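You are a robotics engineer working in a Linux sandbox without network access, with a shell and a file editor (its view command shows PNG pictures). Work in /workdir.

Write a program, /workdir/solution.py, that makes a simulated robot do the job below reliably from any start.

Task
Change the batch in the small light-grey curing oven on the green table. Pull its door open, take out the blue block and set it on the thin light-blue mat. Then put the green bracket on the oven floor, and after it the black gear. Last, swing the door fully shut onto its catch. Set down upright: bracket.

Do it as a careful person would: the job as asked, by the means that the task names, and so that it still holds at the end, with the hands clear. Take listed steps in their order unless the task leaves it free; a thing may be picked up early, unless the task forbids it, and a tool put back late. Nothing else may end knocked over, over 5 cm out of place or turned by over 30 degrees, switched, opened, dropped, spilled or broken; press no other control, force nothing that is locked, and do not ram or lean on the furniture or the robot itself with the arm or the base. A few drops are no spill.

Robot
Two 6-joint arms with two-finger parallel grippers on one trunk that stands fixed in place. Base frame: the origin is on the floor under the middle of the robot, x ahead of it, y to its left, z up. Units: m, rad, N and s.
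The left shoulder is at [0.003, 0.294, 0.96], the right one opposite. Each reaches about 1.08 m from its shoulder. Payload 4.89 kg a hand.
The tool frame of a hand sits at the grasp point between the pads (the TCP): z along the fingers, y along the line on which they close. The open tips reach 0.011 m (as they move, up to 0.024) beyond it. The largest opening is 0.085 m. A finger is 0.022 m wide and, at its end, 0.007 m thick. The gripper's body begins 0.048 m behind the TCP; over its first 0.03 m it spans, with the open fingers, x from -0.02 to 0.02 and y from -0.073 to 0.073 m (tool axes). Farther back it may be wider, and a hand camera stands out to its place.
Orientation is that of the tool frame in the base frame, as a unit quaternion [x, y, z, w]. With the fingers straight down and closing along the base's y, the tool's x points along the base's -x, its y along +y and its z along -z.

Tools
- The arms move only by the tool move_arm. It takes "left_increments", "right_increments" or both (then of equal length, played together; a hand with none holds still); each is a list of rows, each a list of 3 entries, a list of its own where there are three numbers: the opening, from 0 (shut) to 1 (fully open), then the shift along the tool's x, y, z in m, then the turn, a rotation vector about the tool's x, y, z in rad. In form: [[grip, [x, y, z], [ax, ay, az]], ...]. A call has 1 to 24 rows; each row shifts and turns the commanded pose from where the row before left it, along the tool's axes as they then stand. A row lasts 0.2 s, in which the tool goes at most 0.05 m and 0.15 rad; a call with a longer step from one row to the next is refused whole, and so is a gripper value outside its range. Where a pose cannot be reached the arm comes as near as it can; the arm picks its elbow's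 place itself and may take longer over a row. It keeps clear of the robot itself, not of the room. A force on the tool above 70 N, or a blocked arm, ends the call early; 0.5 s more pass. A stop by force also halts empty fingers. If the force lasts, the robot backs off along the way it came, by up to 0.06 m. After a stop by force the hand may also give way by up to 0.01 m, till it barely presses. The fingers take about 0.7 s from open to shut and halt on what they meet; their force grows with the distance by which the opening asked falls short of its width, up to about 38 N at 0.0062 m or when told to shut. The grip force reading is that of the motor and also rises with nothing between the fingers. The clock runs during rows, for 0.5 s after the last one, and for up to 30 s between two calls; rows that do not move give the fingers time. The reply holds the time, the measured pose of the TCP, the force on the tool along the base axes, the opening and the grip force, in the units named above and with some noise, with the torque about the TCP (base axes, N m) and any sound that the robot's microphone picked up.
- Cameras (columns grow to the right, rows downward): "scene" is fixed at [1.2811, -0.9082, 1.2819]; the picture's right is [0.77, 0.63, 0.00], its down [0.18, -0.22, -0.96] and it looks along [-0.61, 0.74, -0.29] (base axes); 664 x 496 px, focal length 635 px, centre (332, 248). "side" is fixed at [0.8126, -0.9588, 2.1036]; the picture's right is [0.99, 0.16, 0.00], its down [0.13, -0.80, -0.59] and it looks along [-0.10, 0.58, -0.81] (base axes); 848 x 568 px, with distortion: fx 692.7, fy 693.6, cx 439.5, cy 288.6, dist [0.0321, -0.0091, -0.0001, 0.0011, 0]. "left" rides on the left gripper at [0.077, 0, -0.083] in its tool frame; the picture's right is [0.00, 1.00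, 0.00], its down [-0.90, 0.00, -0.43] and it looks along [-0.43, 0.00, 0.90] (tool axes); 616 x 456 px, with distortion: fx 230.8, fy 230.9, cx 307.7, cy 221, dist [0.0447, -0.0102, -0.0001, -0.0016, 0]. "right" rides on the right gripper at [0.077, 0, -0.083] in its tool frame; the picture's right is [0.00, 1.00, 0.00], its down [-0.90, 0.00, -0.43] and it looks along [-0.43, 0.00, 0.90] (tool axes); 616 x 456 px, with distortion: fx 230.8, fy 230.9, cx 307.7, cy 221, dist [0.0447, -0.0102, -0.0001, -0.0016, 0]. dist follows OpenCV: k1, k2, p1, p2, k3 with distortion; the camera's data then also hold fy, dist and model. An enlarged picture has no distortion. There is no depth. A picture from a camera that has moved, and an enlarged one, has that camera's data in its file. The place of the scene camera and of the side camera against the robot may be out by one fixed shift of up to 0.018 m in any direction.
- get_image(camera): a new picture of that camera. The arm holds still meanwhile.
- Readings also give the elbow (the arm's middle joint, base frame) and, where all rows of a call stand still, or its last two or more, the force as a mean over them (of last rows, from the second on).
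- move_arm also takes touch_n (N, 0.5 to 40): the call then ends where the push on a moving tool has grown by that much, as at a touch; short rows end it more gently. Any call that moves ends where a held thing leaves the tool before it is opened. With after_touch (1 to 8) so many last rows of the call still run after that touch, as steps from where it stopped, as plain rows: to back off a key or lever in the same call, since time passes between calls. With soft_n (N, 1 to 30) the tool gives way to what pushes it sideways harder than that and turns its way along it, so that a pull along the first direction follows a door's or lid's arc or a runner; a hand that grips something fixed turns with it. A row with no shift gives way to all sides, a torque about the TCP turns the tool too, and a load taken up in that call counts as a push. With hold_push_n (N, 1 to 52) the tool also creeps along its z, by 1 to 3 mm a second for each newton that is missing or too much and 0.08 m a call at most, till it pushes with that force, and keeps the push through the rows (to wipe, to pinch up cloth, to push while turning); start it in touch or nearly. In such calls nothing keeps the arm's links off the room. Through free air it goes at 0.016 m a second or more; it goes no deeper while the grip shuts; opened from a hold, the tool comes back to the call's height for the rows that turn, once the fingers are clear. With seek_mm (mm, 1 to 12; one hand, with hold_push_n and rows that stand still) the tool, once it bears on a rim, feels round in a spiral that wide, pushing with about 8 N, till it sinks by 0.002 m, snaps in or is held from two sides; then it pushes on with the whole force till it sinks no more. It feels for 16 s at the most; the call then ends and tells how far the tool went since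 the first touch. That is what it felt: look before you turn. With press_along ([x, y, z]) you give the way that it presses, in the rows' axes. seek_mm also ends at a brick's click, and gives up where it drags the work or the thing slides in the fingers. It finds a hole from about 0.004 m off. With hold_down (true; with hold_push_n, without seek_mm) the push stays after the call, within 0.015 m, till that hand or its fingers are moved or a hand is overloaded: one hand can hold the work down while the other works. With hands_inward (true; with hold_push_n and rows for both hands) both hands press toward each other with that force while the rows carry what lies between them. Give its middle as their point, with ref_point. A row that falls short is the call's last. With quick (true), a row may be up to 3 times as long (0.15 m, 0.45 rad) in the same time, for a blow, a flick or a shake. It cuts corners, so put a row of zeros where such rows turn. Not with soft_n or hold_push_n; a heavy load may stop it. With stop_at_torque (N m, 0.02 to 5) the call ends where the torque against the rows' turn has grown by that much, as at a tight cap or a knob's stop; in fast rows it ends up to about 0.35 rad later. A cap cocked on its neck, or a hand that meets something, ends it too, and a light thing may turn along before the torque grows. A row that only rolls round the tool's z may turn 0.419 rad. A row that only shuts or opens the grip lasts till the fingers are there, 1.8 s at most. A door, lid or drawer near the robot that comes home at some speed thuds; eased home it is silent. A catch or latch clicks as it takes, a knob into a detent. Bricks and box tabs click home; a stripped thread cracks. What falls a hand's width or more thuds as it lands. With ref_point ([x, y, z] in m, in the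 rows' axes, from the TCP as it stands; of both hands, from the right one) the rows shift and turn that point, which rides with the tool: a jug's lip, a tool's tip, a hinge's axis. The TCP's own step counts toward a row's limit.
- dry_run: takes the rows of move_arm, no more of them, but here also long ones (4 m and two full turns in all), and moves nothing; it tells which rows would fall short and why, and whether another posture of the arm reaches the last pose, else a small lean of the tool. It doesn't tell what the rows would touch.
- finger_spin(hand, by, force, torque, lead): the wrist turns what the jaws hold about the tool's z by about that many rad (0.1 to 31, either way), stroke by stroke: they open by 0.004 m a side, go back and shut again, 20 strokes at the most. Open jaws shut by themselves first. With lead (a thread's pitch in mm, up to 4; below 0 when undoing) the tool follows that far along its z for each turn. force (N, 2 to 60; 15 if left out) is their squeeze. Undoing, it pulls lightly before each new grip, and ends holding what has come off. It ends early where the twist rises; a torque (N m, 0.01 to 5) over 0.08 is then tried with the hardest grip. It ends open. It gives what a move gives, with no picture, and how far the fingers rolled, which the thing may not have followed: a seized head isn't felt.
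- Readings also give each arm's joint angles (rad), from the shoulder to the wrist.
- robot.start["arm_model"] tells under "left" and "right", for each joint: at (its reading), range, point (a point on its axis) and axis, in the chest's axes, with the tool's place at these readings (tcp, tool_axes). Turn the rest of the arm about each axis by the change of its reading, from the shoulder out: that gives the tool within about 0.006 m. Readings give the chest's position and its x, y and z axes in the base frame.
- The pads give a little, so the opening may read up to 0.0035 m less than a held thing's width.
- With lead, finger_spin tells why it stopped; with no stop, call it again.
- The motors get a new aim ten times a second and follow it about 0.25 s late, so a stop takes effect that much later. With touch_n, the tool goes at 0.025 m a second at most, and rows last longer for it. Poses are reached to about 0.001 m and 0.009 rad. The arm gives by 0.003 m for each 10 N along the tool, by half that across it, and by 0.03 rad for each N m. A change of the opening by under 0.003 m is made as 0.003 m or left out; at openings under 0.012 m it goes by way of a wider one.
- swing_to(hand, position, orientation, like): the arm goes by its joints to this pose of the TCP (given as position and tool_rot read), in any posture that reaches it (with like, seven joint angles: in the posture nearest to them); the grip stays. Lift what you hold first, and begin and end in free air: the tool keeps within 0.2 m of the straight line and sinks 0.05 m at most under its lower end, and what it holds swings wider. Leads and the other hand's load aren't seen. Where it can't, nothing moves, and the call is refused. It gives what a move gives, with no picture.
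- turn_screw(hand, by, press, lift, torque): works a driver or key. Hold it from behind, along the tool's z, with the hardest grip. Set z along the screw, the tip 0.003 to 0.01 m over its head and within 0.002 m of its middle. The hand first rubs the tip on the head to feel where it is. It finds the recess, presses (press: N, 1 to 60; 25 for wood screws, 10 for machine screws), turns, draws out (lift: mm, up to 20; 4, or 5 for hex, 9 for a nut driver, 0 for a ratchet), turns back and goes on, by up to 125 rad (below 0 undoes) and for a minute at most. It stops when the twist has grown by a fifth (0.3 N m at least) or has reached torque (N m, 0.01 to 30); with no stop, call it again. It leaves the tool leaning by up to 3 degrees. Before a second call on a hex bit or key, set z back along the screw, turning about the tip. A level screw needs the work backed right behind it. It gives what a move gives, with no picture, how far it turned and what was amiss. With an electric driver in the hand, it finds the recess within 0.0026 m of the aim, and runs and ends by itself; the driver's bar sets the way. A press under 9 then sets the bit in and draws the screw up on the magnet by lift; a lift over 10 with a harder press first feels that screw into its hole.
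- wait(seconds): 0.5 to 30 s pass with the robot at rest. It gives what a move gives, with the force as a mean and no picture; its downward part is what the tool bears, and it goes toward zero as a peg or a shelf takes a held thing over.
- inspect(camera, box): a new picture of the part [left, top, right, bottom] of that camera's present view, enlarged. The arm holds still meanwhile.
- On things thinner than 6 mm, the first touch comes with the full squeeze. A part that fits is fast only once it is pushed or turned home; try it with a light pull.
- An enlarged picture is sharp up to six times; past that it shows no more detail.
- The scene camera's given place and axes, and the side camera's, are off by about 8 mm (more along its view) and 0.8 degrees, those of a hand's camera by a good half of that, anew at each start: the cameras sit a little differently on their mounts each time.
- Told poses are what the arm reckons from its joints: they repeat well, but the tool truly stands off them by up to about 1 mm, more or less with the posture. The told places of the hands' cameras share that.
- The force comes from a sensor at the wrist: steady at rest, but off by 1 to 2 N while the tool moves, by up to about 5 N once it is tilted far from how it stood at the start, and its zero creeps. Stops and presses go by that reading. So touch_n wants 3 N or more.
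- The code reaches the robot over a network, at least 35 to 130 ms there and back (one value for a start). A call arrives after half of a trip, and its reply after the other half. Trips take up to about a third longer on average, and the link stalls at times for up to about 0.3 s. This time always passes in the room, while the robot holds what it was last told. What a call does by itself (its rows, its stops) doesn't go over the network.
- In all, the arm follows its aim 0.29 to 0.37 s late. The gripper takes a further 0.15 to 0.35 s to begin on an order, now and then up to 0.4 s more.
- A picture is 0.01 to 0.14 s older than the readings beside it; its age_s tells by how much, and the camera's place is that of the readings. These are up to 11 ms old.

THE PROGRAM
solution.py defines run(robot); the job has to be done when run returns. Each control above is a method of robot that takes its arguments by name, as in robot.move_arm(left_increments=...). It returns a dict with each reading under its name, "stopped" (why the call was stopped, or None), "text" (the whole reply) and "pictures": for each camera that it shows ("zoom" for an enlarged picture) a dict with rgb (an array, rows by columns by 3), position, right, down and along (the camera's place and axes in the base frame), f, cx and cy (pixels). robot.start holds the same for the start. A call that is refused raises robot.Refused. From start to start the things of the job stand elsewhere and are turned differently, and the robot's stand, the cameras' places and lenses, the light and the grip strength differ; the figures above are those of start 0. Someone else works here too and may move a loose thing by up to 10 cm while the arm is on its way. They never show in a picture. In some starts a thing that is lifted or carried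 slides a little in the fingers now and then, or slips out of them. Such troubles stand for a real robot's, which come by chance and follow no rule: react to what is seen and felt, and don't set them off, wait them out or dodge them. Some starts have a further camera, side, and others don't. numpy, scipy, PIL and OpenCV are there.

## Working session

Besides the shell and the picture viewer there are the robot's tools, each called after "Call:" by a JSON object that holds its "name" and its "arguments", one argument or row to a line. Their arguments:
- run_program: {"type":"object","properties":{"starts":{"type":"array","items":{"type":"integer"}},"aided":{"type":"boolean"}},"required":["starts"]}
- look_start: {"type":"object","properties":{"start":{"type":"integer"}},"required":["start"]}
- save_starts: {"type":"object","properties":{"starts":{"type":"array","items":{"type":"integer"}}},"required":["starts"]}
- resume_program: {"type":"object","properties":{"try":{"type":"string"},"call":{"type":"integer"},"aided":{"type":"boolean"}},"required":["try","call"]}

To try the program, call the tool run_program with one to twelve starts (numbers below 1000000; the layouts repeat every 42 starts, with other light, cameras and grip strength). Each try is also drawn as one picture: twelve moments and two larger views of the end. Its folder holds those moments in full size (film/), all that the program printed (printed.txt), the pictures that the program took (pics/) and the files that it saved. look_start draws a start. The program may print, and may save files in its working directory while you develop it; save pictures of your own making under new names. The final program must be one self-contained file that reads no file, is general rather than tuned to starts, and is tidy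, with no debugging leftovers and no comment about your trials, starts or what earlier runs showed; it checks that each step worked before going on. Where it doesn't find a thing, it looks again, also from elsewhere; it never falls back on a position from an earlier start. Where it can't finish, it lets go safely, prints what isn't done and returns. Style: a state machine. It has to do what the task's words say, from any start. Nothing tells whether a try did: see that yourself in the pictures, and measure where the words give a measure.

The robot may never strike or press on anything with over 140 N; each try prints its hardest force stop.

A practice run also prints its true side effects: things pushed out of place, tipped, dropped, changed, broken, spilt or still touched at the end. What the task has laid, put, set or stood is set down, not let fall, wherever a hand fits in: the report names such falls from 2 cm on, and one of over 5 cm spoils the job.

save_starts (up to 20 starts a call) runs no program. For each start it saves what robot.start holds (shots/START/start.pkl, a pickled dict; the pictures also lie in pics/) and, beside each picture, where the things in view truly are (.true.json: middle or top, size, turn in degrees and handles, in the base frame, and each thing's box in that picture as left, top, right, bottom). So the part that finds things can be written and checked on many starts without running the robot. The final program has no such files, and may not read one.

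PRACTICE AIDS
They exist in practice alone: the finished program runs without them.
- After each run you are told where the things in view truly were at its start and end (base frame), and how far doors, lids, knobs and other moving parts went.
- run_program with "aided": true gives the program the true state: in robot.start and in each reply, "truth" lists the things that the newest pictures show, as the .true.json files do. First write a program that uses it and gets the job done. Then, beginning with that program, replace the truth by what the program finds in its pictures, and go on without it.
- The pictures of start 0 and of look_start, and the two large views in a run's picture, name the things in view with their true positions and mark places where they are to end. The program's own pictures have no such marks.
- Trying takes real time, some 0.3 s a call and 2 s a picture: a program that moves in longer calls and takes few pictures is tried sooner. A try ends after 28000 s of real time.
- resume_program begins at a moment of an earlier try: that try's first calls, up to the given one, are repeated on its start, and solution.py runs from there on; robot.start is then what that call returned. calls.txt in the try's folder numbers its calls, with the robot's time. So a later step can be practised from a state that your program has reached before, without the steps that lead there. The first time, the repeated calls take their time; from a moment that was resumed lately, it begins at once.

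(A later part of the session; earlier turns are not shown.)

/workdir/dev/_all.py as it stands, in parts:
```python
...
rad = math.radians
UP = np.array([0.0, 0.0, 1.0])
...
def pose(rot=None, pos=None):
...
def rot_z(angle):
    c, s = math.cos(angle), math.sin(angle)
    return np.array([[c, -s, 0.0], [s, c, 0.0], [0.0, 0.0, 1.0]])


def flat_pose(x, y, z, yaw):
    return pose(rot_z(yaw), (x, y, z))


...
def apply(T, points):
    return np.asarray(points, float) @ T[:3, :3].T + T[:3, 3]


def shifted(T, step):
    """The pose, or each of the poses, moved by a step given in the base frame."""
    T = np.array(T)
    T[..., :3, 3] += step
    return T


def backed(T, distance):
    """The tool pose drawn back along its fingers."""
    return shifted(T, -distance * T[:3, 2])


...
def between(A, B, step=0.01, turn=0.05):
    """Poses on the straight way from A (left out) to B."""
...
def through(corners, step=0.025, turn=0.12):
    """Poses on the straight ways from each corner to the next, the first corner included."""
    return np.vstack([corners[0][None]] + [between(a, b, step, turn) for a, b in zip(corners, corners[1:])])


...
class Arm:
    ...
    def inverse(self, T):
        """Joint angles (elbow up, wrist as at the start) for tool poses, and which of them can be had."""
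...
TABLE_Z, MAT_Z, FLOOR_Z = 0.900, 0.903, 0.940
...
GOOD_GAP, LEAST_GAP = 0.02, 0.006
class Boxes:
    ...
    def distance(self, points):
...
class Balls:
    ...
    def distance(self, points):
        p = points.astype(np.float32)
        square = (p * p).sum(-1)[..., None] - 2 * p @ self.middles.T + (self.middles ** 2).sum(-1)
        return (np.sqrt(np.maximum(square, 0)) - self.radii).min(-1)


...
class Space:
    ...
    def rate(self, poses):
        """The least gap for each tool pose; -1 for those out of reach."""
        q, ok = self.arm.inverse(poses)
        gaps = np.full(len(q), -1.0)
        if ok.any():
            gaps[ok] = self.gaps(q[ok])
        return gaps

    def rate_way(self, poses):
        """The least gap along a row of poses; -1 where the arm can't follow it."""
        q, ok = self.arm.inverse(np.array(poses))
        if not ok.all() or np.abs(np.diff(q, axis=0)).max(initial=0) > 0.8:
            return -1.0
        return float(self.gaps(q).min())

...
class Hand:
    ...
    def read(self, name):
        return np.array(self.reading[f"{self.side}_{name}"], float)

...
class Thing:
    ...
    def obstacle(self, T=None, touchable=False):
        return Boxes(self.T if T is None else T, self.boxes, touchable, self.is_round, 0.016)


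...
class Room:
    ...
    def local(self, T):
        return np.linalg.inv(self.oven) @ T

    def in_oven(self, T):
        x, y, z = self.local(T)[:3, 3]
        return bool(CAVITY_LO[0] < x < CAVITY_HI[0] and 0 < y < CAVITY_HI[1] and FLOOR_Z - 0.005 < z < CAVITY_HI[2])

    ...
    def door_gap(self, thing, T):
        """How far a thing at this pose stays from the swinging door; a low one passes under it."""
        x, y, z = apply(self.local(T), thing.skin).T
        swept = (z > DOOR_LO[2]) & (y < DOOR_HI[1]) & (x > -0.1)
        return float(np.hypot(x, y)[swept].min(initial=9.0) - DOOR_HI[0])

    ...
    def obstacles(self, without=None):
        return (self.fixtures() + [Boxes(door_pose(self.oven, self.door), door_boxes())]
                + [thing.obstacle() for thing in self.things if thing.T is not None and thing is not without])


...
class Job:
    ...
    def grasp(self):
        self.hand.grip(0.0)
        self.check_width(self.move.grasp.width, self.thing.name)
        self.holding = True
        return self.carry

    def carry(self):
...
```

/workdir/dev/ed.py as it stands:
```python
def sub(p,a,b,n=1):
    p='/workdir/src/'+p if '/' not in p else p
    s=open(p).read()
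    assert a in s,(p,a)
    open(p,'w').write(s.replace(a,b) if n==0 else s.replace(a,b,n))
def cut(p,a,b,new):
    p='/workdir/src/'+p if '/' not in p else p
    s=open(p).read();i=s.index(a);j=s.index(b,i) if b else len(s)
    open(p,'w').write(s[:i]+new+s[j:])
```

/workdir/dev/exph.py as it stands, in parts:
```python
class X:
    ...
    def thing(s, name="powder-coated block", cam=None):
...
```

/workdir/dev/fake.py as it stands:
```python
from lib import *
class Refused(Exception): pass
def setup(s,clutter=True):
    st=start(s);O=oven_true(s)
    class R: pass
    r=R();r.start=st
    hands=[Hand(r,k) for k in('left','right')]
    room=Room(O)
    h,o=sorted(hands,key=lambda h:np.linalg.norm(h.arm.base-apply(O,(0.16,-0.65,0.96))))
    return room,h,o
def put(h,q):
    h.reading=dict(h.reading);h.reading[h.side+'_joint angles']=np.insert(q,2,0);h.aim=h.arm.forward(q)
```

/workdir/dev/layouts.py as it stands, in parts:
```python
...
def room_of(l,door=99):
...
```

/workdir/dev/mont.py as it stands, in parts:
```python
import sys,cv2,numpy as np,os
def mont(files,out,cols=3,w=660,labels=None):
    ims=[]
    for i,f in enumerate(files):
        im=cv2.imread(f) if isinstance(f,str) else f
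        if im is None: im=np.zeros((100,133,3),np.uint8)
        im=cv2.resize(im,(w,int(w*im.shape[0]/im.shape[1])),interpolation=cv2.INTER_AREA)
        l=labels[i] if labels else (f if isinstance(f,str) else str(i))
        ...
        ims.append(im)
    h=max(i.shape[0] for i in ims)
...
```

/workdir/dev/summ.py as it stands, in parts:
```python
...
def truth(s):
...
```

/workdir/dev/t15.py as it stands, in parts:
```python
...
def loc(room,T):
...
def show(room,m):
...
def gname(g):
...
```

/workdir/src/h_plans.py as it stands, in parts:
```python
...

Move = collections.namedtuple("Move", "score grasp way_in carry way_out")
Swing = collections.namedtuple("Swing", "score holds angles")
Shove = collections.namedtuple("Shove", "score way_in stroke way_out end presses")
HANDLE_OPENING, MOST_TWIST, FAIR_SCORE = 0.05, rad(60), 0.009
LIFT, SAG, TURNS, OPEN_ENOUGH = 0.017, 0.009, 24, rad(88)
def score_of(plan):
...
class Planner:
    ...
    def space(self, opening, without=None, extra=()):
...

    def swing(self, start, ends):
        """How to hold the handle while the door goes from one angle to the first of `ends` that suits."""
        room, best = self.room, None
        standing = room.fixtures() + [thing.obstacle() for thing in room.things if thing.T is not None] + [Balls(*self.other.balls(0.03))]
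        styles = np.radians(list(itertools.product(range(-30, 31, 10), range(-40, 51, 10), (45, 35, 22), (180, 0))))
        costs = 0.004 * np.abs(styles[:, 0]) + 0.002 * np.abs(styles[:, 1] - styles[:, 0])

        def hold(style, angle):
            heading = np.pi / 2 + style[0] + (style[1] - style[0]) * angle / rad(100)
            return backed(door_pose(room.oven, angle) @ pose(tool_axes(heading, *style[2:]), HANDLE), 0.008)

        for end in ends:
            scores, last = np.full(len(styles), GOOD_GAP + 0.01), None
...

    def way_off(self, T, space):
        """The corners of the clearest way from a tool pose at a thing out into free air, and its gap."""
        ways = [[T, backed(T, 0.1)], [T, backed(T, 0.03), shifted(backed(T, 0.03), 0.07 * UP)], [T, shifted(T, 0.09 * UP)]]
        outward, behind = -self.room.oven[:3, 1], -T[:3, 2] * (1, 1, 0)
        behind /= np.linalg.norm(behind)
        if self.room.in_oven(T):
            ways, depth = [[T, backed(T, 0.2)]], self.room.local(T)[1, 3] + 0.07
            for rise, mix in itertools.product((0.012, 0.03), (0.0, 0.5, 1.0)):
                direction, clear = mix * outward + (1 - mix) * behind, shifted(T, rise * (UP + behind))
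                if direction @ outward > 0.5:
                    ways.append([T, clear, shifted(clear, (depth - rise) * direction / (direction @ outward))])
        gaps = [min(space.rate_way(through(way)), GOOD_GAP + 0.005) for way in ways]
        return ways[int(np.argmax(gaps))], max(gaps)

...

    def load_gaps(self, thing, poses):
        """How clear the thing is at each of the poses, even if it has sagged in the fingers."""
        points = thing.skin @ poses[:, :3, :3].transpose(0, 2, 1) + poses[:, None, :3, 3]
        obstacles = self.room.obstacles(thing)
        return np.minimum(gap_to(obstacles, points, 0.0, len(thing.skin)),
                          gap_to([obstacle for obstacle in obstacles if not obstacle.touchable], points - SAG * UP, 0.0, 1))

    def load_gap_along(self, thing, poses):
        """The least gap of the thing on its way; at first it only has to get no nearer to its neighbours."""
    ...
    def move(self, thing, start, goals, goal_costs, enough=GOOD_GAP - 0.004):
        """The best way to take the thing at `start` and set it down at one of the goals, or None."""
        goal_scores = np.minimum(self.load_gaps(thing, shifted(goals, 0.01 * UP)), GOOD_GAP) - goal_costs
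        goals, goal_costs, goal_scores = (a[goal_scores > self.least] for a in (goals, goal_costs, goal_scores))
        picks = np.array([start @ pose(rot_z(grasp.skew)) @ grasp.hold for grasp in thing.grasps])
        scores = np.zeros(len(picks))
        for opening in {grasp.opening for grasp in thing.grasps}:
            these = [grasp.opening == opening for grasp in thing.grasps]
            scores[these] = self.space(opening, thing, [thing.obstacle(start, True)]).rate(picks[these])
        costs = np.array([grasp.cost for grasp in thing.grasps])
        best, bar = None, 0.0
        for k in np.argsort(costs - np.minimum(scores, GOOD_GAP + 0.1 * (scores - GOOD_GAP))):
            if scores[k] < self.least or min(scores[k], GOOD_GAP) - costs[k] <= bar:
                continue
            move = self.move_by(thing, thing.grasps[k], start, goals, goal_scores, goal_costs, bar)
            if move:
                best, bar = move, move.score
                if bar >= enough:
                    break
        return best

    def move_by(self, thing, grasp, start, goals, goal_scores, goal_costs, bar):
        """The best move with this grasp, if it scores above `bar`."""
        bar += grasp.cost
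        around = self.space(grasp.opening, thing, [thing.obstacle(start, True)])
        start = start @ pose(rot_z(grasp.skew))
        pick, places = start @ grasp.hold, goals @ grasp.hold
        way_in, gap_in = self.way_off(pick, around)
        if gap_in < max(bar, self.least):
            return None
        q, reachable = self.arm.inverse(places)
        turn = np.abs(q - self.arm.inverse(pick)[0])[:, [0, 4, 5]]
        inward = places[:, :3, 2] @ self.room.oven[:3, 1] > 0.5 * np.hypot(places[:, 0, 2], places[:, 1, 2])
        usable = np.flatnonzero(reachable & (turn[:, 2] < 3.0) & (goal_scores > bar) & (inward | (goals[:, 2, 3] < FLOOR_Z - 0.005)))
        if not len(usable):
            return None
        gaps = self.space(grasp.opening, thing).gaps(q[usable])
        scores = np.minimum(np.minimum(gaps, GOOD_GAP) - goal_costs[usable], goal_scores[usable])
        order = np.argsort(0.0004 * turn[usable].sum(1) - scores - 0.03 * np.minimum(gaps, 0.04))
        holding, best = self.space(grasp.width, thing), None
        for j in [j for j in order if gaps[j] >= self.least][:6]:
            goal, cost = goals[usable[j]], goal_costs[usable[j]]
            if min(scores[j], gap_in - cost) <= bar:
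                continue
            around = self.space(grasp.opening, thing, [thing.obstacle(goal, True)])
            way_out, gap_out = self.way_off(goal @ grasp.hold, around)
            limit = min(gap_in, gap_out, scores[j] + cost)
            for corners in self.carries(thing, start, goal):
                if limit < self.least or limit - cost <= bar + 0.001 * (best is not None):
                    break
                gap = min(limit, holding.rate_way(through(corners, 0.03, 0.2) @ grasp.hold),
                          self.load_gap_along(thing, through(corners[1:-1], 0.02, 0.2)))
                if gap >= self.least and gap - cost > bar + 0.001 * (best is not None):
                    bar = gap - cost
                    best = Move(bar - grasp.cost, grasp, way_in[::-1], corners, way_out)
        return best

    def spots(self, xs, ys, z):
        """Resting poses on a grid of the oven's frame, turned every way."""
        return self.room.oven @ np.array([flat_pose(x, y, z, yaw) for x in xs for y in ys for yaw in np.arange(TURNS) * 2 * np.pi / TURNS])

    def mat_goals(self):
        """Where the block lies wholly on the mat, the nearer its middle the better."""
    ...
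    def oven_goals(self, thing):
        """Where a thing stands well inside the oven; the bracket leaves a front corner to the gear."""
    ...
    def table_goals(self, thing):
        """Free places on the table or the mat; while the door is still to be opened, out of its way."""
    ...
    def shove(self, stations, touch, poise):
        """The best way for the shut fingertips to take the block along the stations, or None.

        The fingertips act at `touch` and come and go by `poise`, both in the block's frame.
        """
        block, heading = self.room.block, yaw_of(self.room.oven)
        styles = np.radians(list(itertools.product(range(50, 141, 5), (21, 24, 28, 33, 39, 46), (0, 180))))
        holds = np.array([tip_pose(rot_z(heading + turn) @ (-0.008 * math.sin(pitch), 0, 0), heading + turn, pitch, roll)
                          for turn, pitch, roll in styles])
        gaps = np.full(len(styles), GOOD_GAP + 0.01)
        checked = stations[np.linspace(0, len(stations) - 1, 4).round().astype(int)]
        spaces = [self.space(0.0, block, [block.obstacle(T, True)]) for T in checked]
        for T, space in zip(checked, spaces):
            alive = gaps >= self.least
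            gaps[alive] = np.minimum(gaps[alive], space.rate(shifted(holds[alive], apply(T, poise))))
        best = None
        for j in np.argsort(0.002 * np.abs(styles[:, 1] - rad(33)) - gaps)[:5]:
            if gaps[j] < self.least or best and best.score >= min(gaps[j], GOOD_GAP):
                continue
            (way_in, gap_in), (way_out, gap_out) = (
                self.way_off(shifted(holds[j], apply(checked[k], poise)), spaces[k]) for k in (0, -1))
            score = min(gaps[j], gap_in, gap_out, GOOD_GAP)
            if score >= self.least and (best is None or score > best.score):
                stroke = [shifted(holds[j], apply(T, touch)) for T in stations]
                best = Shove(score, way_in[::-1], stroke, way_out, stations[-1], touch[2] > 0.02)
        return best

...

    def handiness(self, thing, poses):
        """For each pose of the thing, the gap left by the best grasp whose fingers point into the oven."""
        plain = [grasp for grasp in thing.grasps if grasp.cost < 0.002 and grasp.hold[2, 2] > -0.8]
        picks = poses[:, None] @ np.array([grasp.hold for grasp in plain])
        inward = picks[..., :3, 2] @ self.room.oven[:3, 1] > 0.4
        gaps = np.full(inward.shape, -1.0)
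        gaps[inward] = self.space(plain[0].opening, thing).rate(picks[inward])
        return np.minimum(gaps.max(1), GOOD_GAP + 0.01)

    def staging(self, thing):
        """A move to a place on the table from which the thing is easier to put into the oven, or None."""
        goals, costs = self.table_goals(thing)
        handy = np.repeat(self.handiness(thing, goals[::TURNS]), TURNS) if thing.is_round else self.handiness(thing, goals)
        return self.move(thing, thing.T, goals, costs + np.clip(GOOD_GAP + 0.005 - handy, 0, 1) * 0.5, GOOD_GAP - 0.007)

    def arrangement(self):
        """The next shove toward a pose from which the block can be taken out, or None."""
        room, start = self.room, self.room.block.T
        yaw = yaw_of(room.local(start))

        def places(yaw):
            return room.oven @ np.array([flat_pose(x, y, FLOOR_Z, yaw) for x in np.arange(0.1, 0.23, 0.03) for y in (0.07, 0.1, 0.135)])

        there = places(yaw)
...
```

```bash
cd /workdir/dev && cp -r ../src src_v2 && cat > _e.py <<'E'
from ed import *
cut('h_plans.py','    def way_off(self','    def load_gaps(self','''    def mouths(self, poses):
        """For each pose in the oven, the poses in front of it that straight ways out, more or less aslant, lead to."""
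        depths = self.room.local(poses)[:, 1, 3] + 0.055
        ways = np.array([(drift, -1, 0) for drift in (0, 0.15, -0.15, 0.3, -0.3, 0.45, -0.45)]) @ self.room.oven[:3, :3].T
        return shifted(np.repeat(poses[:, None], len(ways), 1), depths[:, None, None] * ways)

    def way_off(self, T, space):
        """The corners of the clearest way from a tool pose at a thing out into free air, and its gap."""
        ways = [[T, backed(T, 0.1)], [T, backed(T, 0.03), shifted(backed(T, 0.03), 0.07 * UP)], [T, shifted(T, 0.09 * UP)]]
        if self.room.in_oven(T):
            behind = -T[:3, 2] * (1, 1, 0) / math.hypot(*T[:2, 2])
            clear = np.array([shifted(T, rise * (UP + behind)) for rise in (0.012, 0.03)])
            ends = shifted(self.mouths(clear), -0.015 * self.room.oven[:3, 1])
            ways = [[T, backed(T, 0.2)]] + [[T, clear[j], ends[j, k]] for k in range(ends.shape[1]) for j in (0, 1)]
        best = Way(-2.0, None)
        for way in ways:
            best = max(best, Way(space.rate_way(through(way)), way), key=score_of)
            if best.score > GOOD_GAP + 0.005:
                break
        return best

    def exits(self, thing, holding, hold, T, lift):
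        """The two clearest ways for a held thing from just above a resting pose into the open."""
        lifted = shifted(T, lift * UP)
        if self.room.in_oven(T):
            ways = [[lifted, mouth] for mouth in self.mouths(lifted[None])[0]]
        elif self.load_gaps(thing, lifted[None])[0] > GOOD_GAP - 0.004:
            ways = [[lifted]]
        else:
            aside = np.array([shifted(lifted, rot_z(angle) @ (0.03, 0, 0)) for angle in np.arange(12) * np.pi / 6])
            ways = [[lifted], [lifted, aside[np.argmax(self.load_gaps(thing, aside))]]]
        ways = [Way(min(self.carry_gap(thing, holding, hold, way), GOOD_GAP + 0.005), way) for way in ways]
        return [way for way in sorted(ways, key=score_of, reverse=True)[:2] if way.score >= self.least]

    def crossings(self, thing, holding, hold, first, last):
        """Corners for a held thing between two poses in the open: straight and low ones first, then detours."""
        for rise in (0, 0.04, 0.08, 0.13):
            level = min(first[2, 3], last[2, 3]) + rise
            yield [shifted(T, (level - T[2, 3]) * UP) for T in (first, last) if abs(level - T[2, 3]) > 1e-4]
        straight = between(first, last)
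        steps = np.random.default_rng(0).uniform((-0.14, -0.14, 0, -1), (0.14, 0.14, 0.09, 1), (100, 4))
        vias = np.array([shifted(straight[len(straight) // 2] @ pose(rot_z(step[3])), step[:3]) for step in steps])
        gaps = np.minimum(holding.rate(vias @ hold), self.load_gaps(thing, vias))
        for k in np.argsort(0.05 * np.linalg.norm(steps * (1, 1, 2, 0.1), axis=1) - np.minimum(gaps, 0.035))[:5]:
            yield [shifted(first, max(vias[k, 2, 3] - first[2, 3], 0.001) * UP), vias[k]]

    def carry_gap(self, thing, holding, hold, corners):
        """The least gap of the arm and of the thing that it holds along a way for that thing."""
        gap = holding.rate_way(through(corners, 0.03, 0.2) @ hold)
        return gap if gap < self.least else min(gap, self.load_gap_along(thing, through(corners, 0.02, 0.2)))

''')
cut('h_plans.py','    def move_by(self','    def spots(self','''    def move_by(self, thing, grasp, start, goals, goal_scores, goal_costs, bar):
        """The best move with this grasp, if it scores above `bar`."""
        bar += grasp.cost
        hold, holding = grasp.hold, self.space(grasp.width, thing)
        around = self.space(grasp.opening, thing, [thing.obstacle(start, True)])
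        start = start @ pose(rot_z(grasp.skew))
        pick, places = start @ hold, goals @ hold
        q, usable = self.arm.inverse(places)
        turn = np.abs(q - self.arm.inverse(pick)[0])[:, [0, 4, 5]]
        usable &= (turn[:, 2] < 3.0) & (goal_scores > bar)
        if self.room.in_oven(goals[0]):
            usable &= places[:, :3, 2] @ self.room.oven[:3, 1] > 0.5 * np.hypot(places[:, 0, 2], places[:, 1, 2])
        usable = np.flatnonzero(usable)
        way_in = self.way_off(pick, around)
        firsts = self.exits(thing, holding, hold, start, SAG if self.room.in_oven(start) else LIFT)
        if not len(usable) or not firsts or way_in.score < max(bar, self.least):
            return None
        free = self.space(grasp.opening, thing)
        gaps = free.gaps(q[usable])
        if self.room.in_oven(goals[0]):
            hopeful = np.argsort(goal_costs[usable] - np.minimum(gaps, GOOD_GAP + 0.01))[:60]
            usable, mouths = usable[hopeful], self.mouths(shifted(places[usable[hopeful]], LIFT * UP))
            gaps = np.minimum(gaps[hopeful], free.rate(mouths.reshape(-1, 4, 4)).reshape(len(usable), -1).max(1))
        scores = np.minimum(np.minimum(gaps, GOOD_GAP) - goal_costs[usable], goal_scores[usable])
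        order = np.argsort(0.0004 * turn[usable].sum(1) - scores - 0.03 * np.minimum(gaps, 0.04))
        best = None
        for j in [j for j in order if gaps[j] >= self.least][:8]:
            goal, cost = goals[usable[j]], goal_costs[usable[j]]
            if min(scores[j], way_in.score - cost, firsts[0].score - cost) <= bar:
                continue
            way_out = self.way_off(goal @ hold, self.space(grasp.opening, thing, [thing.obstacle(goal, True)]))
            for first, last in itertools.product(firsts, self.exits(thing, holding, hold, goal, LIFT)):
                limit = min(way_in.score, way_out.score, first.score, last.score, scores[j] + cost)
                for middle in self.crossings(thing, holding, hold, first.corners[-1], last.corners[-1]):
                    if limit < self.least or limit - cost <= bar:
                        break
                    corners = first.corners + middle + last.corners[::-1]
                    gap = min(limit, self.carry_gap(thing, holding, hold, corners))
                    if gap >= self.least and gap - cost > bar:
                        best = Move(gap - cost - grasp.cost, grasp, way_in.corners[::-1], [start, *corners, goal], way_out.corners)
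                        bar = gap - cost + 0.001
        return best

''')
sub('h_plans.py','Move = collections','Way = collections.namedtuple("Way", "score corners")\nMove = collections')
sub('h_plans.py','''            (way_in, gap_in), (way_out, gap_out) = (
                self.way_off(shifted(holds[j], apply(checked[k], poise)), spaces[k]) for k in (0, -1))
            score = min(gaps[j], gap_in, gap_out, GOOD_GAP)''','''            way_in, way_out = (self.way_off(shifted(holds[j], apply(checked[k], poise)), spaces[k]) for k in (0, -1))
            score = min(gaps[j], way_in.score, way_out.score, GOOD_GAP)''')
sub('h_plans.py','best = Shove(score, way_in[::-1], stroke, way_out, stations[-1]','best = Shove(score, way_in.corners[::-1], stroke, way_out.corners, stations[-1]')
sub('h_plans.py','''        goals, goal_costs, goal_scores = (a[goal_scores > self.least] for a in (goals, goal_costs, goal_scores))
''','''        goals, goal_costs, goal_scores = (a[goal_scores > self.least] for a in (goals, goal_costs, goal_scores))
        if not len(goals):
            return None
''')
cut('h_plans.py','    def handiness(self','    def arrangement(self','''    def handiness(self, thing, poses):
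        """For each pose of the thing, the gap left by the best grasp that suits the oven; best if it points into it."""
        plain = [grasp for grasp in thing.grasps if grasp.cost < 0.002 and grasp.hold[2, 2] > -0.8]
        picks = poses[:, None] @ np.array([grasp.hold for grasp in plain])
        inward = picks[..., :3, 2] @ self.room.oven[:3, 1]
        tried = inward > (0.4 if self.room.in_oven(poses[0]) else -0.4)
        gaps = np.full(inward.shape, -1.0)
        gaps[tried] = self.space(plain[0].opening, thing).rate(picks[tried])
        return (np.minimum(gaps, GOOD_GAP + 0.01) - 0.012 * np.maximum(0.4 - inward, 0)).max(1)

    def staging(self, thing, taker):
        """A move to a place on the table from which the taker's arm can well put the thing into the oven, or None."""
        goals, costs = self.table_goals(thing)
        handy = np.repeat(taker.handiness(thing, goals[::TURNS]), TURNS) if thing.is_round else taker.handiness(thing, goals)
        other = (np.linalg.norm(goals[:, :2, 3] - thing.T[:2, 3], axis=1) > 0.03) & (handy > 0)
        costs = costs + 0.4 * np.maximum(GOOD_GAP + 0.005 - handy, 0)
        return self.move(thing, thing.T, goals[other], costs[other] - costs[other].min(initial=1.0), GOOD_GAP - 0.007)

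''')
s=open('/workdir/src/h_plans.py').read().rstrip('\n')+'''

    def next_step(self, thing, may_prepare):
        """The move that takes the thing where it belongs or, where that is tight, a step that makes it easier."""
        room, step = self.room, None
        for self.least in (LEAST_GAP, 0.001):
            if room.door > OPEN_ENOUGH:
                step = self.move(thing, thing.T, *(self.mat_goals() if thing is room.block else self.oven_goals(thing)))
            if score_of(step) < FAIR_SCORE and may_prepare:
                if thing is not room.block:
                    step = self.staging(thing, self) or step
                elif room.in_oven(thing.T):
                    step = self.arrangement() or step
            if step:
                break
        self.least = LEAST_GAP
        return step
'''
open('/workdir/src/h_plans.py','w').write(s)
E
python3 _e.py && cat > mc.py <<'E'
from t15 import *
from layouts import room_of
def plan_thing(room,P,th,most):
    o=th.name[:2]+loc(room,th.T);n=0
    for k in range(most+1):
        m=P.next_step(th,k<most)
        if m is None: o+=' stuck';return None,o,9
        if isinstance(m,Shove): th.T=m.end;o+=f" {'D' if m.presses else 'T'}{m.score*1000:.0f}{loc(room,th.T)}";n+=.25;continue
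        th.T=m.carry[-1]
        if th is room.block or room.in_oven(th.T) or room.door==0: return m,o+' => '+show(room,m),n
        o+=' stage '+show(room,m);n+=1
    return None,o,9
def jog(room,th,rng):
    for _ in range(200):
        a=rng.uniform(0,7);T=shifted(th.T,rng.uniform(.02,.1)*np.array([math.cos(a),math.sin(a),0]));P=apply(room.local(T),th.skin)
        if th is room.block:
            if P[:,0].min()<.025 or P[:,0].max()>.29 or P[:,1].min()<.03 or P[:,1].max()>.35: continue
        else:
            if P[:,1].min()<-.31: continue
            obs=[o for o in room.obstacles(th) if not getattr(o,'touchable',0)]
            if min(o.distance(apply(T,th.skin)+.004*UP).min() for o in obs)<.008: continue
            T[2,3]=room.level(T[:3,3])
        th.T=T;return
if __name__=='__main__':
  mode=sys.argv[1];seed=int(sys.argv[2]);tot=[]
  for l in (map(int,sys.argv[3:]) if sys.argv[3:] else range(42)):
    room,P=room_of(l,0);rng=np.random.default_rng(seed*100+l);t=time.time();out=[]
    if mode!='block':
      for th in room.things[1:]:
        if room.door_gap(th,th.T)<.012: out.append('door '+plan_thing(room,P,th,1)[1])
    room.door=rad(103)
    for th in room.things:
        if mode=='block' and th is not room.block: break
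        if mode=='table' and th is room.block: th.T=room.mat@flat_pose(0.03,0,0,0);continue
        if seed: jog(room,th,rng)
        m,o,n=plan_thing(room,P,th,10 if th is room.block else 2)
        tot.append(score_of(m))
        if score_of(m)<.009 or n>=1 or os.environ.get('V'): out.append(o)
    if out: print(f'{l}{P.hand.side[0]}',' | '.join(out),f'{time.time()-t:.0f}s',flush=True)
  print('n',len(tot),'median',np.median(tot).round(4),'fails',sum(x<0 for x in tot),'cpu',round(time.process_time()))
E
export OMP_NUM_THREADS=1 OPENBLAS_NUM_THREADS=1; (V=1 timeout 550 python3 mc.py all 0 7 2 19 31 22 > o1.txt 2>&1 &  V=1 timeout 550 python3 mc.py all 0 0 1 3 4 5 6 8 9 > o2.txt 2>&1; wait); cat o1.txt o2.txt
```

```text
7r door ge(0.26,-0.13,-114) => 20mm p60u h-0 z0.917 (0.34,-0.13,-135) | bl(0.19,0.18,-25) T20(0.22,0.22,-55) D20(0.13,0.07,-55) => 15mm p60u h-150 z0.998 (0.09,-0.16,30) | br(0.36,-0.28,-115) stage 18mm p33 h15 z0.917 (0.30,-0.25,-75) stage 17mm p45 h-15 z0.997 (0.42,-0.17,-105) => 6mm p39u h105 z0.997 (0.13,0.14,15) | ge(0.34,-0.13,-135) => 19mm p39 h45 z0.957 (0.23,0.07,-75) 7s
2r bl(0.16,0.27,-49) D20(0.10,0.10,-49) => 19mm p39 h120 z0.949 (0.11,-0.15,-60) | br(0.46,-0.20,62) => 20mm p24 h135 z0.957 (0.11,0.12,45) | ge(0.45,0.05,90) stage 5mm p80u h135 z1.047 (0.34,-0.25,75) => 17mm p45 h90 z0.957 (0.18,0.08,105) 15s
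19r bl(0.11,0.28,114) => 12mm p28 h105 z0.960 (0.14,-0.18,105) | br(0.57,-0.24,-122) => 18mm p24 h105 z0.957 (0.13,0.15,-165) | ge(0.49,0.07,-1) => 17mm p45 h120 z0.960 (0.16,0.08,15) 3s
31r bl(0.21,0.19,90) => 16mm p33 h75 z0.949 (0.17,-0.17,75) | br(0.50,-0.20,62) => 20mm p24 h135 z0.957 (0.11,0.12,45) | ge(0.46,0.05,-26) => 19mm p33 h90 z0.960 (0.18,0.08,-75) 0s
22r door ge(0.26,-0.16,123) => 20mm p60 h105 z0.957 (0.42,-0.13,120) | bl(0.23,0.15,96) D20(0.16,0.14,96) => 19mm p39 h90 z0.949 (0.09,-0.15,90) | br(0.36,-0.25,63) => 20mm p24 h135 z0.957 (0.11,0.11,45) | ge(0.42,-0.13,120) => 17mm p45 h105 z0.957 (0.18,0.08,105) 8s
n 15 median 0.0183 fails 0 cpu 33
0r bl(0.08,0.12,162) D20(0.10,0.14,162) T20(0.13,0.18,125) => 17mm p33 h105 z0.949 (0.14,-0.22,105) | br(0.78,-0.18,-90) stage 9mm p60 h-60 z0.917 (0.46,-0.25,-150) => 18mm p24 h105 z0.997 (0.13,0.16,-165) | ge(0.43,-0.14,6) => 17mm p45 h120 z0.957 (0.16,0.08,15) 15s
1r bl(0.07,0.13,134) => 12mm p28 h120 z0.949 (0.16,-0.18,120) | br(0.39,-0.22,102) => 17mm p39u h45 z0.957 (0.21,0.12,135) | ge(0.51,-0.26,-167) => 18mm p45 h105 z0.957 (0.11,0.10,-120) 7s
3l bl(0.17,0.11,-104) D20(0.13,0.07,-104) T12(0.09,0.07,-75) D20(0.16,0.07,-75) => 20mm p33 h105 z0.949 (0.20,-0.18,-75) | br(0.56,-0.21,-82) => 12mm p39u h135 z0.957 (0.11,0.12,45) | ge(0.46,-0.26,125) => 17mm p45 h105 z0.957 (0.18,0.08,90) 9s
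4r bl(0.08,0.24,-42) D20(0.10,0.07,-42) => 19mm p45 h120 z0.949 (0.22,-0.16,-60) | br(0.56,-0.28,-172) => 17mm p28 h90 z0.957 (0.11,0.15,180) | ge(0.63,-0.19,-59) => 17mm p45 h60 z0.957 (0.21,0.08,0) 12s
5r bl(0.24,0.08,-133) => 12mm p39 h45 z0.949 (0.25,-0.15,-135) | br(0.44,-0.23,134) => 17mm p39u h45 z0.957 (0.21,0.12,135) | ge(0.45,-0.11,2) => 18mm p45 h105 z0.957 (0.11,0.10,30) 6s
6r bl(0.24,0.13,-124) => 12mm p39 h60 z0.949 (0.15,-0.19,-120) | br(0.60,-0.17,-175) => 17mm p28 h105 z0.957 (0.13,0.16,-165) | ge(0.37,-0.20,133) => 17mm p45 h120 z0.957 (0.16,0.07,75) 12s
8r bl(0.06,0.08,-110) D20(0.16,0.07,-110) => 19mm p52u h135 z0.949 (0.07,-0.15,-45) | br(0.44,-0.17,52) => 20mm p24 h135 z0.957 (0.11,0.12,45) | ge(0.26,-0.28,-8) => 17mm p45 h90 z0.957 (0.18,0.08,0) 7s
9r bl(0.19,0.25,-69) D17(0.16,0.14,-69) => 19mm p39 h105 z0.949 (0.06,-0.15,-75) | br(0.56,-0.19,86) => 17mm p39u h45 z1.047 (0.21,0.12,135) | ge(0.30,-0.24,177) => 18mm p45 h105 z0.957 (0.11,0.10,60) 13s
n 24 median 0.0168 fails 0 cpu 81
```

```bash
cd /workdir/dev && cat > t28.py <<'E'
from mc import *
room,P=room_of(7,103);room.gear.T=room.oven@flat_pose(.34,-.13,TABLE_Z,0);room.block.T=room.oven@flat_pose(.09,-.16,MAT_Z,rad(30))
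if len(sys.argv)>1: room.gear.T=room.oven@flat_pose(float(sys.argv[1]),float(sys.argv[2]),TABLE_Z,0)
th=room.bracket
goals,costs=P.oven_goals(th)
print(show(room,P.move(th,th.T,goals,costs)))
gs=np.minimum(P.load_gaps(th,shifted(goals,0.01*UP)),GOOD_GAP)-costs
for g in th.grasps:
    around=P.space(g.opening,th,[th.obstacle(None,True)]);pick=th.T@g.hold
    r=around.rate(pick[None])[0]
    if r<0.004: continue
    holding=P.space(g.width,th)
    m=P.move_by(th,g,th.T,goals,gs,costs,0)
    print(gname(g),g.opening,round(g.cost,4),why(around,pick),'in',round(P.way_off(pick,around).score,3),'exits',[round(w.score,3) for w in P.exits(th,holding,g.hold,th.T,LIFT)],show(room,m))
E
python3 t28.py; python3 t28.py .46 -.1
```

```text
8mm p39u h105 z0.957 (0.13,0.16,15)
h90p24 0.036 0.0 7:own in 0.007 exits [0.01] NONE
h90p28 0.036 0.0 16:own in 0.016 exits [0.019] NONE
h90p33 0.036 0.0 17:self/tool[0,-22,-27] in 0.017 exits [0.025] NONE
h90p39 0.036 0.0 16:self/tool[0,22,-27] in 0.016 exits [0.025] NONE
h90p39u 0.036 0.0 9:floor/tool[80,0,-90] in 0.009 exits [0.025] 8mm p39u h105 z0.957 (0.13,0.16,15)
h90p24 0.026 0.003 8:own in 0.008 exits [0.01] NONE
h90p28 0.026 0.003 14:self/tool[0,-17,-26] in 0.014 exits [0.019] NONE
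h90p33 0.026 0.003 12:self/tool[0,-17,-26] in 0.012 exits [0.025] NONE
h90p39 0.026 0.003 11:self/tool[0,17,-26] in 0.011 exits [0.025] NONE
h90p39u 0.026 0.003 9:floor/tool[80,0,-90] in 0.009 exits [0.025] 5mm p39u h105 z0.957 (0.13,0.16,15)
h90p24 0.036 0.002 7:own in 0.007 exits [0.01] NONE
h90p28 0.036 0.002 17:own in 0.017 exits [0.019] NONE
h90p33 0.036 0.002 23:self/tool[0,-22,-27] in 0.023 exits [0.025] NONE
h90p33u 0.036 0.002 10:floor/tool[80,0,-90] in 0.01 exits [0.025] 7mm p33u h75 z0.957 (0.18,0.16,-15)
h90p39 0.036 0.002 23:self/tool[0,22,-27] in 0.023 exits [0.025] NONE
h90p39u 0.036 0.002 23:self/tool[0,-22,-27] in 0.023 exits [0.025] 6mm p39u h105 z0.957 (0.13,0.14,15)
h90p24 0.026 0.005 8:own in 0.008 exits [0.01] NONE
h90p28 0.026 0.005 17:own in 0.017 exits [0.019] NONE
h90p33 0.026 0.005 19:self/tool[0,-17,-26] in 0.019 exits [0.025] NONE
h90p33u 0.026 0.005 10:floor/tool[80,0,-90] in 0.01 exits [0.025] 4mm p33u h75 z0.957 (0.18,0.16,-15)
h90p39 0.026 0.005 19:self/tool[0,17,-26] in 0.019 exits [0.025] NONE
h90p39u 0.026 0.005 19:self/tool[0,-17,-26] in 0.019 exits [0.025] 3mm p39u h105 z0.957 (0.13,0.14,15)
8mm p39u h105 z0.957 (0.13,0.16,15)
h90p24 0.036 0.0 7:own in 0.007 exits [0.01] NONE
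h90p28 0.036 0.0 16:own in 0.016 exits [0.019] NONE
h90p33 0.036 0.0 17:self/tool[0,-22,-27] in 0.017 exits [0.025] NONE
h90p39 0.036 0.0 16:self/tool[0,22,-27] in 0.016 exits [0.025] NONE
h90p39u 0.036 0.0 9:floor/tool[80,0,-90] in 0.009 exits [0.025] 8mm p39u h105 z0.957 (0.13,0.16,15)
h90p24 0.026 0.003 8:own in 0.008 exits [0.01] NONE
h90p28 0.026 0.003 14:self/tool[0,-17,-26] in 0.014 exits [0.019] NONE
h90p33 0.026 0.003 12:self/tool[0,-17,-26] in 0.012 exits [0.025] NONE
h90p39 0.026 0.003 11:self/tool[0,17,-26] in 0.011 exits [0.025] NONE
h90p39u 0.026 0.003 9:floor/tool[80,0,-90] in 0.009 exits [0.025] 5mm p39u h105 z0.957 (0.13,0.16,15)
h90p24 0.036 0.002 7:own in 0.007 exits [0.01] NONE
h90p28 0.036 0.002 17:own in 0.017 exits [0.019] NONE
h90p33 0.036 0.002 23:self/tool[0,-22,-27] in 0.023 exits [0.025] NONE
h90p33u 0.036 0.002 10:floor/tool[80,0,-90] in 0.01 exits [0.025] 7mm p33u h75 z0.957 (0.18,0.16,-15)
h90p39 0.036 0.002 23:self/tool[0,22,-27] in 0.023 exits [0.025] NONE
h90p39u 0.036 0.002 23:self/tool[0,-22,-27] in 0.023 exits [0.025] 6mm p39u h105 z0.957 (0.13,0.14,15)
h90p24 0.026 0.005 8:own in 0.008 exits [0.01] NONE
h90p28 0.026 0.005 17:own in 0.017 exits [0.019] NONE
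h90p33 0.026 0.005 19:self/tool[0,-17,-26] in 0.019 exits [0.025] NONE
h90p33u 0.026 0.005 10:floor/tool[80,0,-90] in 0.01 exits [0.025] 4mm p33u h75 z0.957 (0.18,0.16,-15)
h90p39 0.026 0.005 19:self/tool[0,17,-26] in 0.019 exits [0.025] NONE
h90p39u 0.026 0.005 19:self/tool[0,-17,-26] in 0.019 exits [0.025] 3mm p39u h105 z0.957 (0.13,0.14,15)
```

```bash
cd /workdir/dev && python3 -c "
from lib import *
print(start(7)['arm_model']['right']['range'])
"
```

```text
[[-2.96706, 2.96706], [-1.65806, 1.95477], [0.0, 0.0], [0.03491, 2.86234], [-1.15192, 4.76475], [-2.96706, 2.96706], [-3.05433, 3.05433]]
```

```bash
cd /workdir/dev && cat > _e.py <<'E'
from ed import *
cut('h_plans.py','    def next_step(self',None,'''    def next_step(self, thing, may_prepare):
        """The move that takes the thing where it belongs or, where that is tight, a step that makes it easier."""
        room, step = self.room, None
        goals = self.mat_goals() if thing is room.block else self.oven_goals(thing)
        for self.least in (LEAST_GAP, 0.001):
            if room.door > OPEN_ENOUGH:
                step = self.move(thing, thing.T, *goals)
            if score_of(step) < FAIR_SCORE and may_prepare and thing is not room.block:
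                aside = self.staging(thing, self)
                if not step or aside and min(aside.score, score_of(self.move(thing, aside.carry[-1], *goals))) > step.score + 0.002:
                    step = aside
            elif score_of(step) < FAIR_SCORE and may_prepare and room.in_oven(thing.T):
                step = self.arrangement() or step
            if step:
                break
        self.least = LEAST_GAP
        return step
''')
sub('h_plans.py','''    def swing(self, start, ends):
        """How to hold the handle while the door goes from one angle to the first of `ends` that suits."""''','''    def swing(self, start, ends, hooked):
        """How to hold the handle while the door goes from one angle to the first of `ends` that suits.

        A hooked hand starts aslant, with one finger behind the handle.
        """''')
sub('h_plans.py','''        styles = np.radians(list(itertools.product(range(-30, 31, 10), range(-40, 51, 10), (45, 35, 22), (180, 0))))''','''        slants = (-50, -40, 40, 50) if hooked else range(-30, 31, 10)
        styles = np.radians(list(itertools.product(slants, range(-40, 51, 10), (45, 35, 22), (180, 0))))''')
E
python3 _e.py
export OMP_NUM_THREADS=1 OPENBLAS_NUM_THREADS=1; (timeout 570 python3 mc.py all 0 $(seq 0 2 41) > o1.txt 2>&1 &  timeout 570 python3 mc.py all 0 $(seq 1 2 41) > o2.txt 2>&1; wait); cat o1.txt o2.txt
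```

```text
0r br(0.78,-0.18,-90) stage 9mm p60 h-60 z0.917 (0.46,-0.25,-150) => 18mm p24 h105 z0.997 (0.13,0.16,-165) 16s
2r ge(0.45,0.05,90) stage 5mm p80u h135 z1.047 (0.34,-0.25,75) => 17mm p45 h90 z0.957 (0.18,0.08,105) 15s
14l bl(0.19,0.18,41) D18(0.13,0.07,41) T19(0.09,0.10,77) D20(0.13,0.07,77) T13(0.09,0.07,106) D20(0.16,0.07,106) => 19mm p33 h105 z0.949 (0.24,-0.15,105) 16s
22r door ge(0.26,-0.16,123) => 20mm p60 h105 z0.957 (0.42,-0.13,120) 9s
26l bl(0.19,0.20,48) D20(0.16,0.07,48) D20(0.13,0.07,48) T15(0.08,0.09,84) D20(0.13,0.07,84) T13(0.10,0.07,109) => 10mm p28 h105 z0.960 (0.15,-0.18,105) 9s
28l br(0.62,-0.21,159) stage 19mm p80u h-90 z0.917 (0.38,-0.13,180) => 15mm p28 h120 z0.957 (0.11,0.14,-150) 13s
38l bl(0.07,0.17,46) D18(0.13,0.07,46) T19(0.09,0.09,82) D20(0.13,0.07,82) T14(0.09,0.07,108) => 15mm p28 h105 z0.960 (0.20,-0.17,105) 7s
n 63 median 0.0171 fails 0 cpu 206
7r door ge(0.26,-0.13,-114) => 20mm p60u h-0 z0.917 (0.34,-0.13,-135) | br(0.36,-0.28,-115) => 8mm p39u h105 z0.957 (0.13,0.16,15) 6s
21l br(0.42,-0.27,103) => 7mm p33u h105 z0.957 (0.13,0.16,-165) 9s
35l bl(0.21,0.09,36) D18(0.13,0.07,36) T20(0.09,0.10,72) D20(0.13,0.07,72) T10(0.09,0.07,104) D20(0.16,0.07,104) => 19mm p33 h105 z0.949 (0.15,-0.17,105) | br(0.39,-0.24,81) => 7mm p33u h105 z0.957 (0.13,0.16,-165) 20s
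n 63 median 0.0178 fails 0 cpu 186
```

```bash
cd /workdir && for n in block bracket gear; do for z in 0.90 0.940; do echo $n $z $(grep -h "^found $n" runs/016*/moves.txt runs/017*/moves.txt | grep ",$z" | sed 's/.*q=//; s/ .*//' | sort -n | tr '\n' ' '); done; done; grep -h "VISION" runs/01[67]*/moves.txt; cat dev/t22.py
```

```text
block 0.90 0.05 0.11 0.11 0.11 0.11 0.29 0.30 0.30 0.30 0.31 0.31 0.54 0.54 0.54 0.55 0.56 0.67 0.72 0.73 0.88 0.93 0.93 0.96 0.97 0.97 0.97 0.98 0.99 0.99 0.99 0.99 0.99 0.99 1.00 1.00
block 0.940 -0.01 -0.00 0.03 0.03 0.03 0.04 0.06 0.48 0.53 0.53 0.71 0.74 0.79 0.82 0.83 0.87 0.88 0.93 0.94 0.95 0.95 0.95 0.96 0.97 0.97 0.98 0.98 0.98 0.99 0.99 0.99 0.99 0.99 0.99 0.99 0.99 0.99 0.99
bracket 0.90 0.95 0.96 0.96 0.96 0.96 0.96 0.96 0.96 0.96 0.96 0.97 0.97 0.97 0.97 0.97 0.97 0.97 0.97 0.97 0.97 0.97 0.98 0.98 0.98 0.98 0.98 0.98 0.98
bracket 0.940 0.09 0.52 0.58 0.73 0.75 0.75 0.87 0.87 0.89 0.89 0.90 0.91 0.91 0.94 0.94 0.95 0.96 0.96 0.96 0.97 0.97 0.97 0.97
gear 0.90 0.82 0.82 0.82 0.85 0.87 0.88 0.88 0.89 0.89 0.89 0.90 0.90 0.90 0.90 0.90 0.90 0.91 0.91 0.91 0.91 0.92 0.92 0.93 0.93 0.93
gear 0.940 0.67 0.68 0.68 0.69 0.69 0.69 0.69 0.70 0.70 0.71 0.71 0.71 0.71 0.71 0.73 0.73 0.75 0.75 0.75 0.75 0.76 0.76 0.77
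VISION FAIL block 65
VISION FAIL block 92
VISION FAIL block 105
VISION FAIL bracket 139
VISION FAIL bracket 176
from lib import *
# re-run find_thing on recorded groups of views
R=[]
for d in (sys.argv[2:] or NEW()):
    V,at=load_run(d)
    for k,g in itertools.groupby(V,key=lambda v:v.tag):
        g=list(g)
        if k not in('close','inside','search'): continue
        room=at(g[0]);th=getattr(room,sys.argv[1])
        for gg in ([g[i:i+2] for i in range(0,len(g),2)] if k!='search' else [g]):
            t=all_truth(gg).get(TN[th.name])
            if not t or t['tilt']>5: continue
            ino=t['foot_top_z'][0]>0.93
            if ino!=(k=='inside'): continue
            if k=='close' and np.linalg.norm(gg[0].on_level(gg[0].c,0.9)[:2]-t['centre'][:2])>0.11: continue
            F=find_thing(room,gg,th,ino,tpose(t) if k!='search' else None)
            sym={'block':180,'bracket':360,'gear':1e-3}[th.name]
            if F is None: print(d,gg[0].ctx['n'],k,'None');continue
            e=(F[0][:2,3]-t['centre'][:2])@room.oven[:2,:2]*1000;a=(math.degrees(yaw_of(F[0]))-t['yaw']+sym/2)%sym-sym/2
            R.append((ino,*e,a,F[1]))
            if F[1]<0.72 or np.hypot(*e)>6 or abs(a)>5: print(f'{d}:{gg[0].ctx["n"]} {k} {e[0]:.0f},{e[1]:.0f},{a:.0f} {F[1]:.2f} y={room.local(F[0])[1,3]:.2f}')
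R=np.array(R)
for i in(0,1): r=R[R[:,0]==i][:,1:];print('oven' if i else 'table',len(r),'mean',r.mean(0).round(2),'sd',r.std(0).round(2))
```

```bash
cd /workdir/dev && for t in block bracket gear; do python3 t22.py $t 2>&1 | tail -8 | cut -c1-400; done
```

```text
017_start1:50 inside -4,6,3 0.93 y=0.13
table 35 mean [ 0.05  0.5  -0.1   0.93] sd [1.64 1.4  0.89 0.08]
oven 31 mean [-0.62  1.52  0.34  0.97] sd [1.67 2.05 1.51 0.03]
017_start4:173 inside 1,10,-2 0.54 y=0.21
017_start6:116 inside -0,8,-3 0.73 y=0.18
017_start6:147 inside 0,5,-4 0.71 y=0.18
017_start6:153 inside -0,7,-1 0.68 y=0.18
017_start8:178 inside -2,6,2 0.95 y=0.12
017_start8:184 inside -2,6,2 0.95 y=0.12
table 24 mean [0.36 0.03 0.09 0.97] sd [1.62 0.96 0.67 0.01]
oven 37 mean [-1.35  4.25 -0.11  0.84] sd [1.15 1.76 1.84 0.14]
017_start6:147 inside 2,3,0 0.70 y=0.08
017_start6:153 inside 2,3,0 0.71 y=0.08
017_start8:178 inside 1,4,0 0.71 y=0.08
017_start8:184 inside 1,6,0 0.70 y=0.08
017_start9:158 inside -1,2,0 0.69 y=0.09
017_start9:164 inside -1,1,0 0.68 y=0.09
table 20 mean [ 0.54 -0.5   0.    0.88] sd [1.09 1.22 0.   0.03]
oven 27 mean [-0.45  2.86 -0.    0.72] sd [0.96 1.42 0.   0.03]
```

```bash
cd /workdir/dev && python3 t22.py block 2>&1 | head -8 | cut -c1-400; python3 t22.py bracket 2>&1 | head -4; cat lk.py
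```

```text
017_start1:50 inside -4,6,3 0.93 y=0.13
table 35 mean [ 0.05  0.5  -0.1   0.93] sd [1.64 1.4  0.89 0.08]
oven 31 mean [-0.62  1.52  0.34  0.97] sd [1.67 2.05 1.51 0.03]
017_start12:124 inside -2,1,1 0.64 y=0.20
017_start12:154 inside -2,3,4 0.56 y=0.20
017_start12:160 inside -4,2,1 0.56 y=0.20
017_start4:136 inside 0,4,-0 0.62 y=0.20
from lib import *
# lk.py thing run:n ... : picture, likeness with true outline
ims=[];lab=[]
for a in sys.argv[2:]:
    d,n=a.split(':');v=[v for v in run_views(d) if v.ctx['n']==int(n)][0];room=room_at(v);th=getattr(room,sys.argv[1])
    t=v.truth.get(TN[th.name]);T=tpose(t) if t else th.T
    e=evidence_of(room,v,th,room.in_oven(T));c=v.project(T[:3,3]+(0,0,.02)).round().astype(int);R=int(os.environ.get('R',90))
    m=tmask(v,th,T).astype(np.uint8);cs,_=cv2.findContours(m,cv2.RETR_LIST,cv2.CHAIN_APPROX_NONE)
    A=(255*(v.rgb[:,:,::-1]/255.)**0.6).astype(np.uint8);B=cv2.cvtColor(((e+1)*127).astype(np.uint8),cv2.COLOR_GRAY2BGR);cv2.drawContours(B,cs,-1,(0,0,255),1)
    crop=lambda im:cv2.resize(cv2.getRectSubPix(im,(2*R,2*R),(float(c[0]),float(c[1]))),(300,300))
    ims.append(np.hstack([crop(A),crop(B)]));lab.append(a[4:])
    to=tones(v)[tmask(v,th,T,1)]
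    print(a,room.tone.round(2),np.percentile(to,(10,50,90),axis=0).T.round(2).tolist())
mont(ims,'m1.png',2 if len(ims)<7 else 3,500,lab)
```

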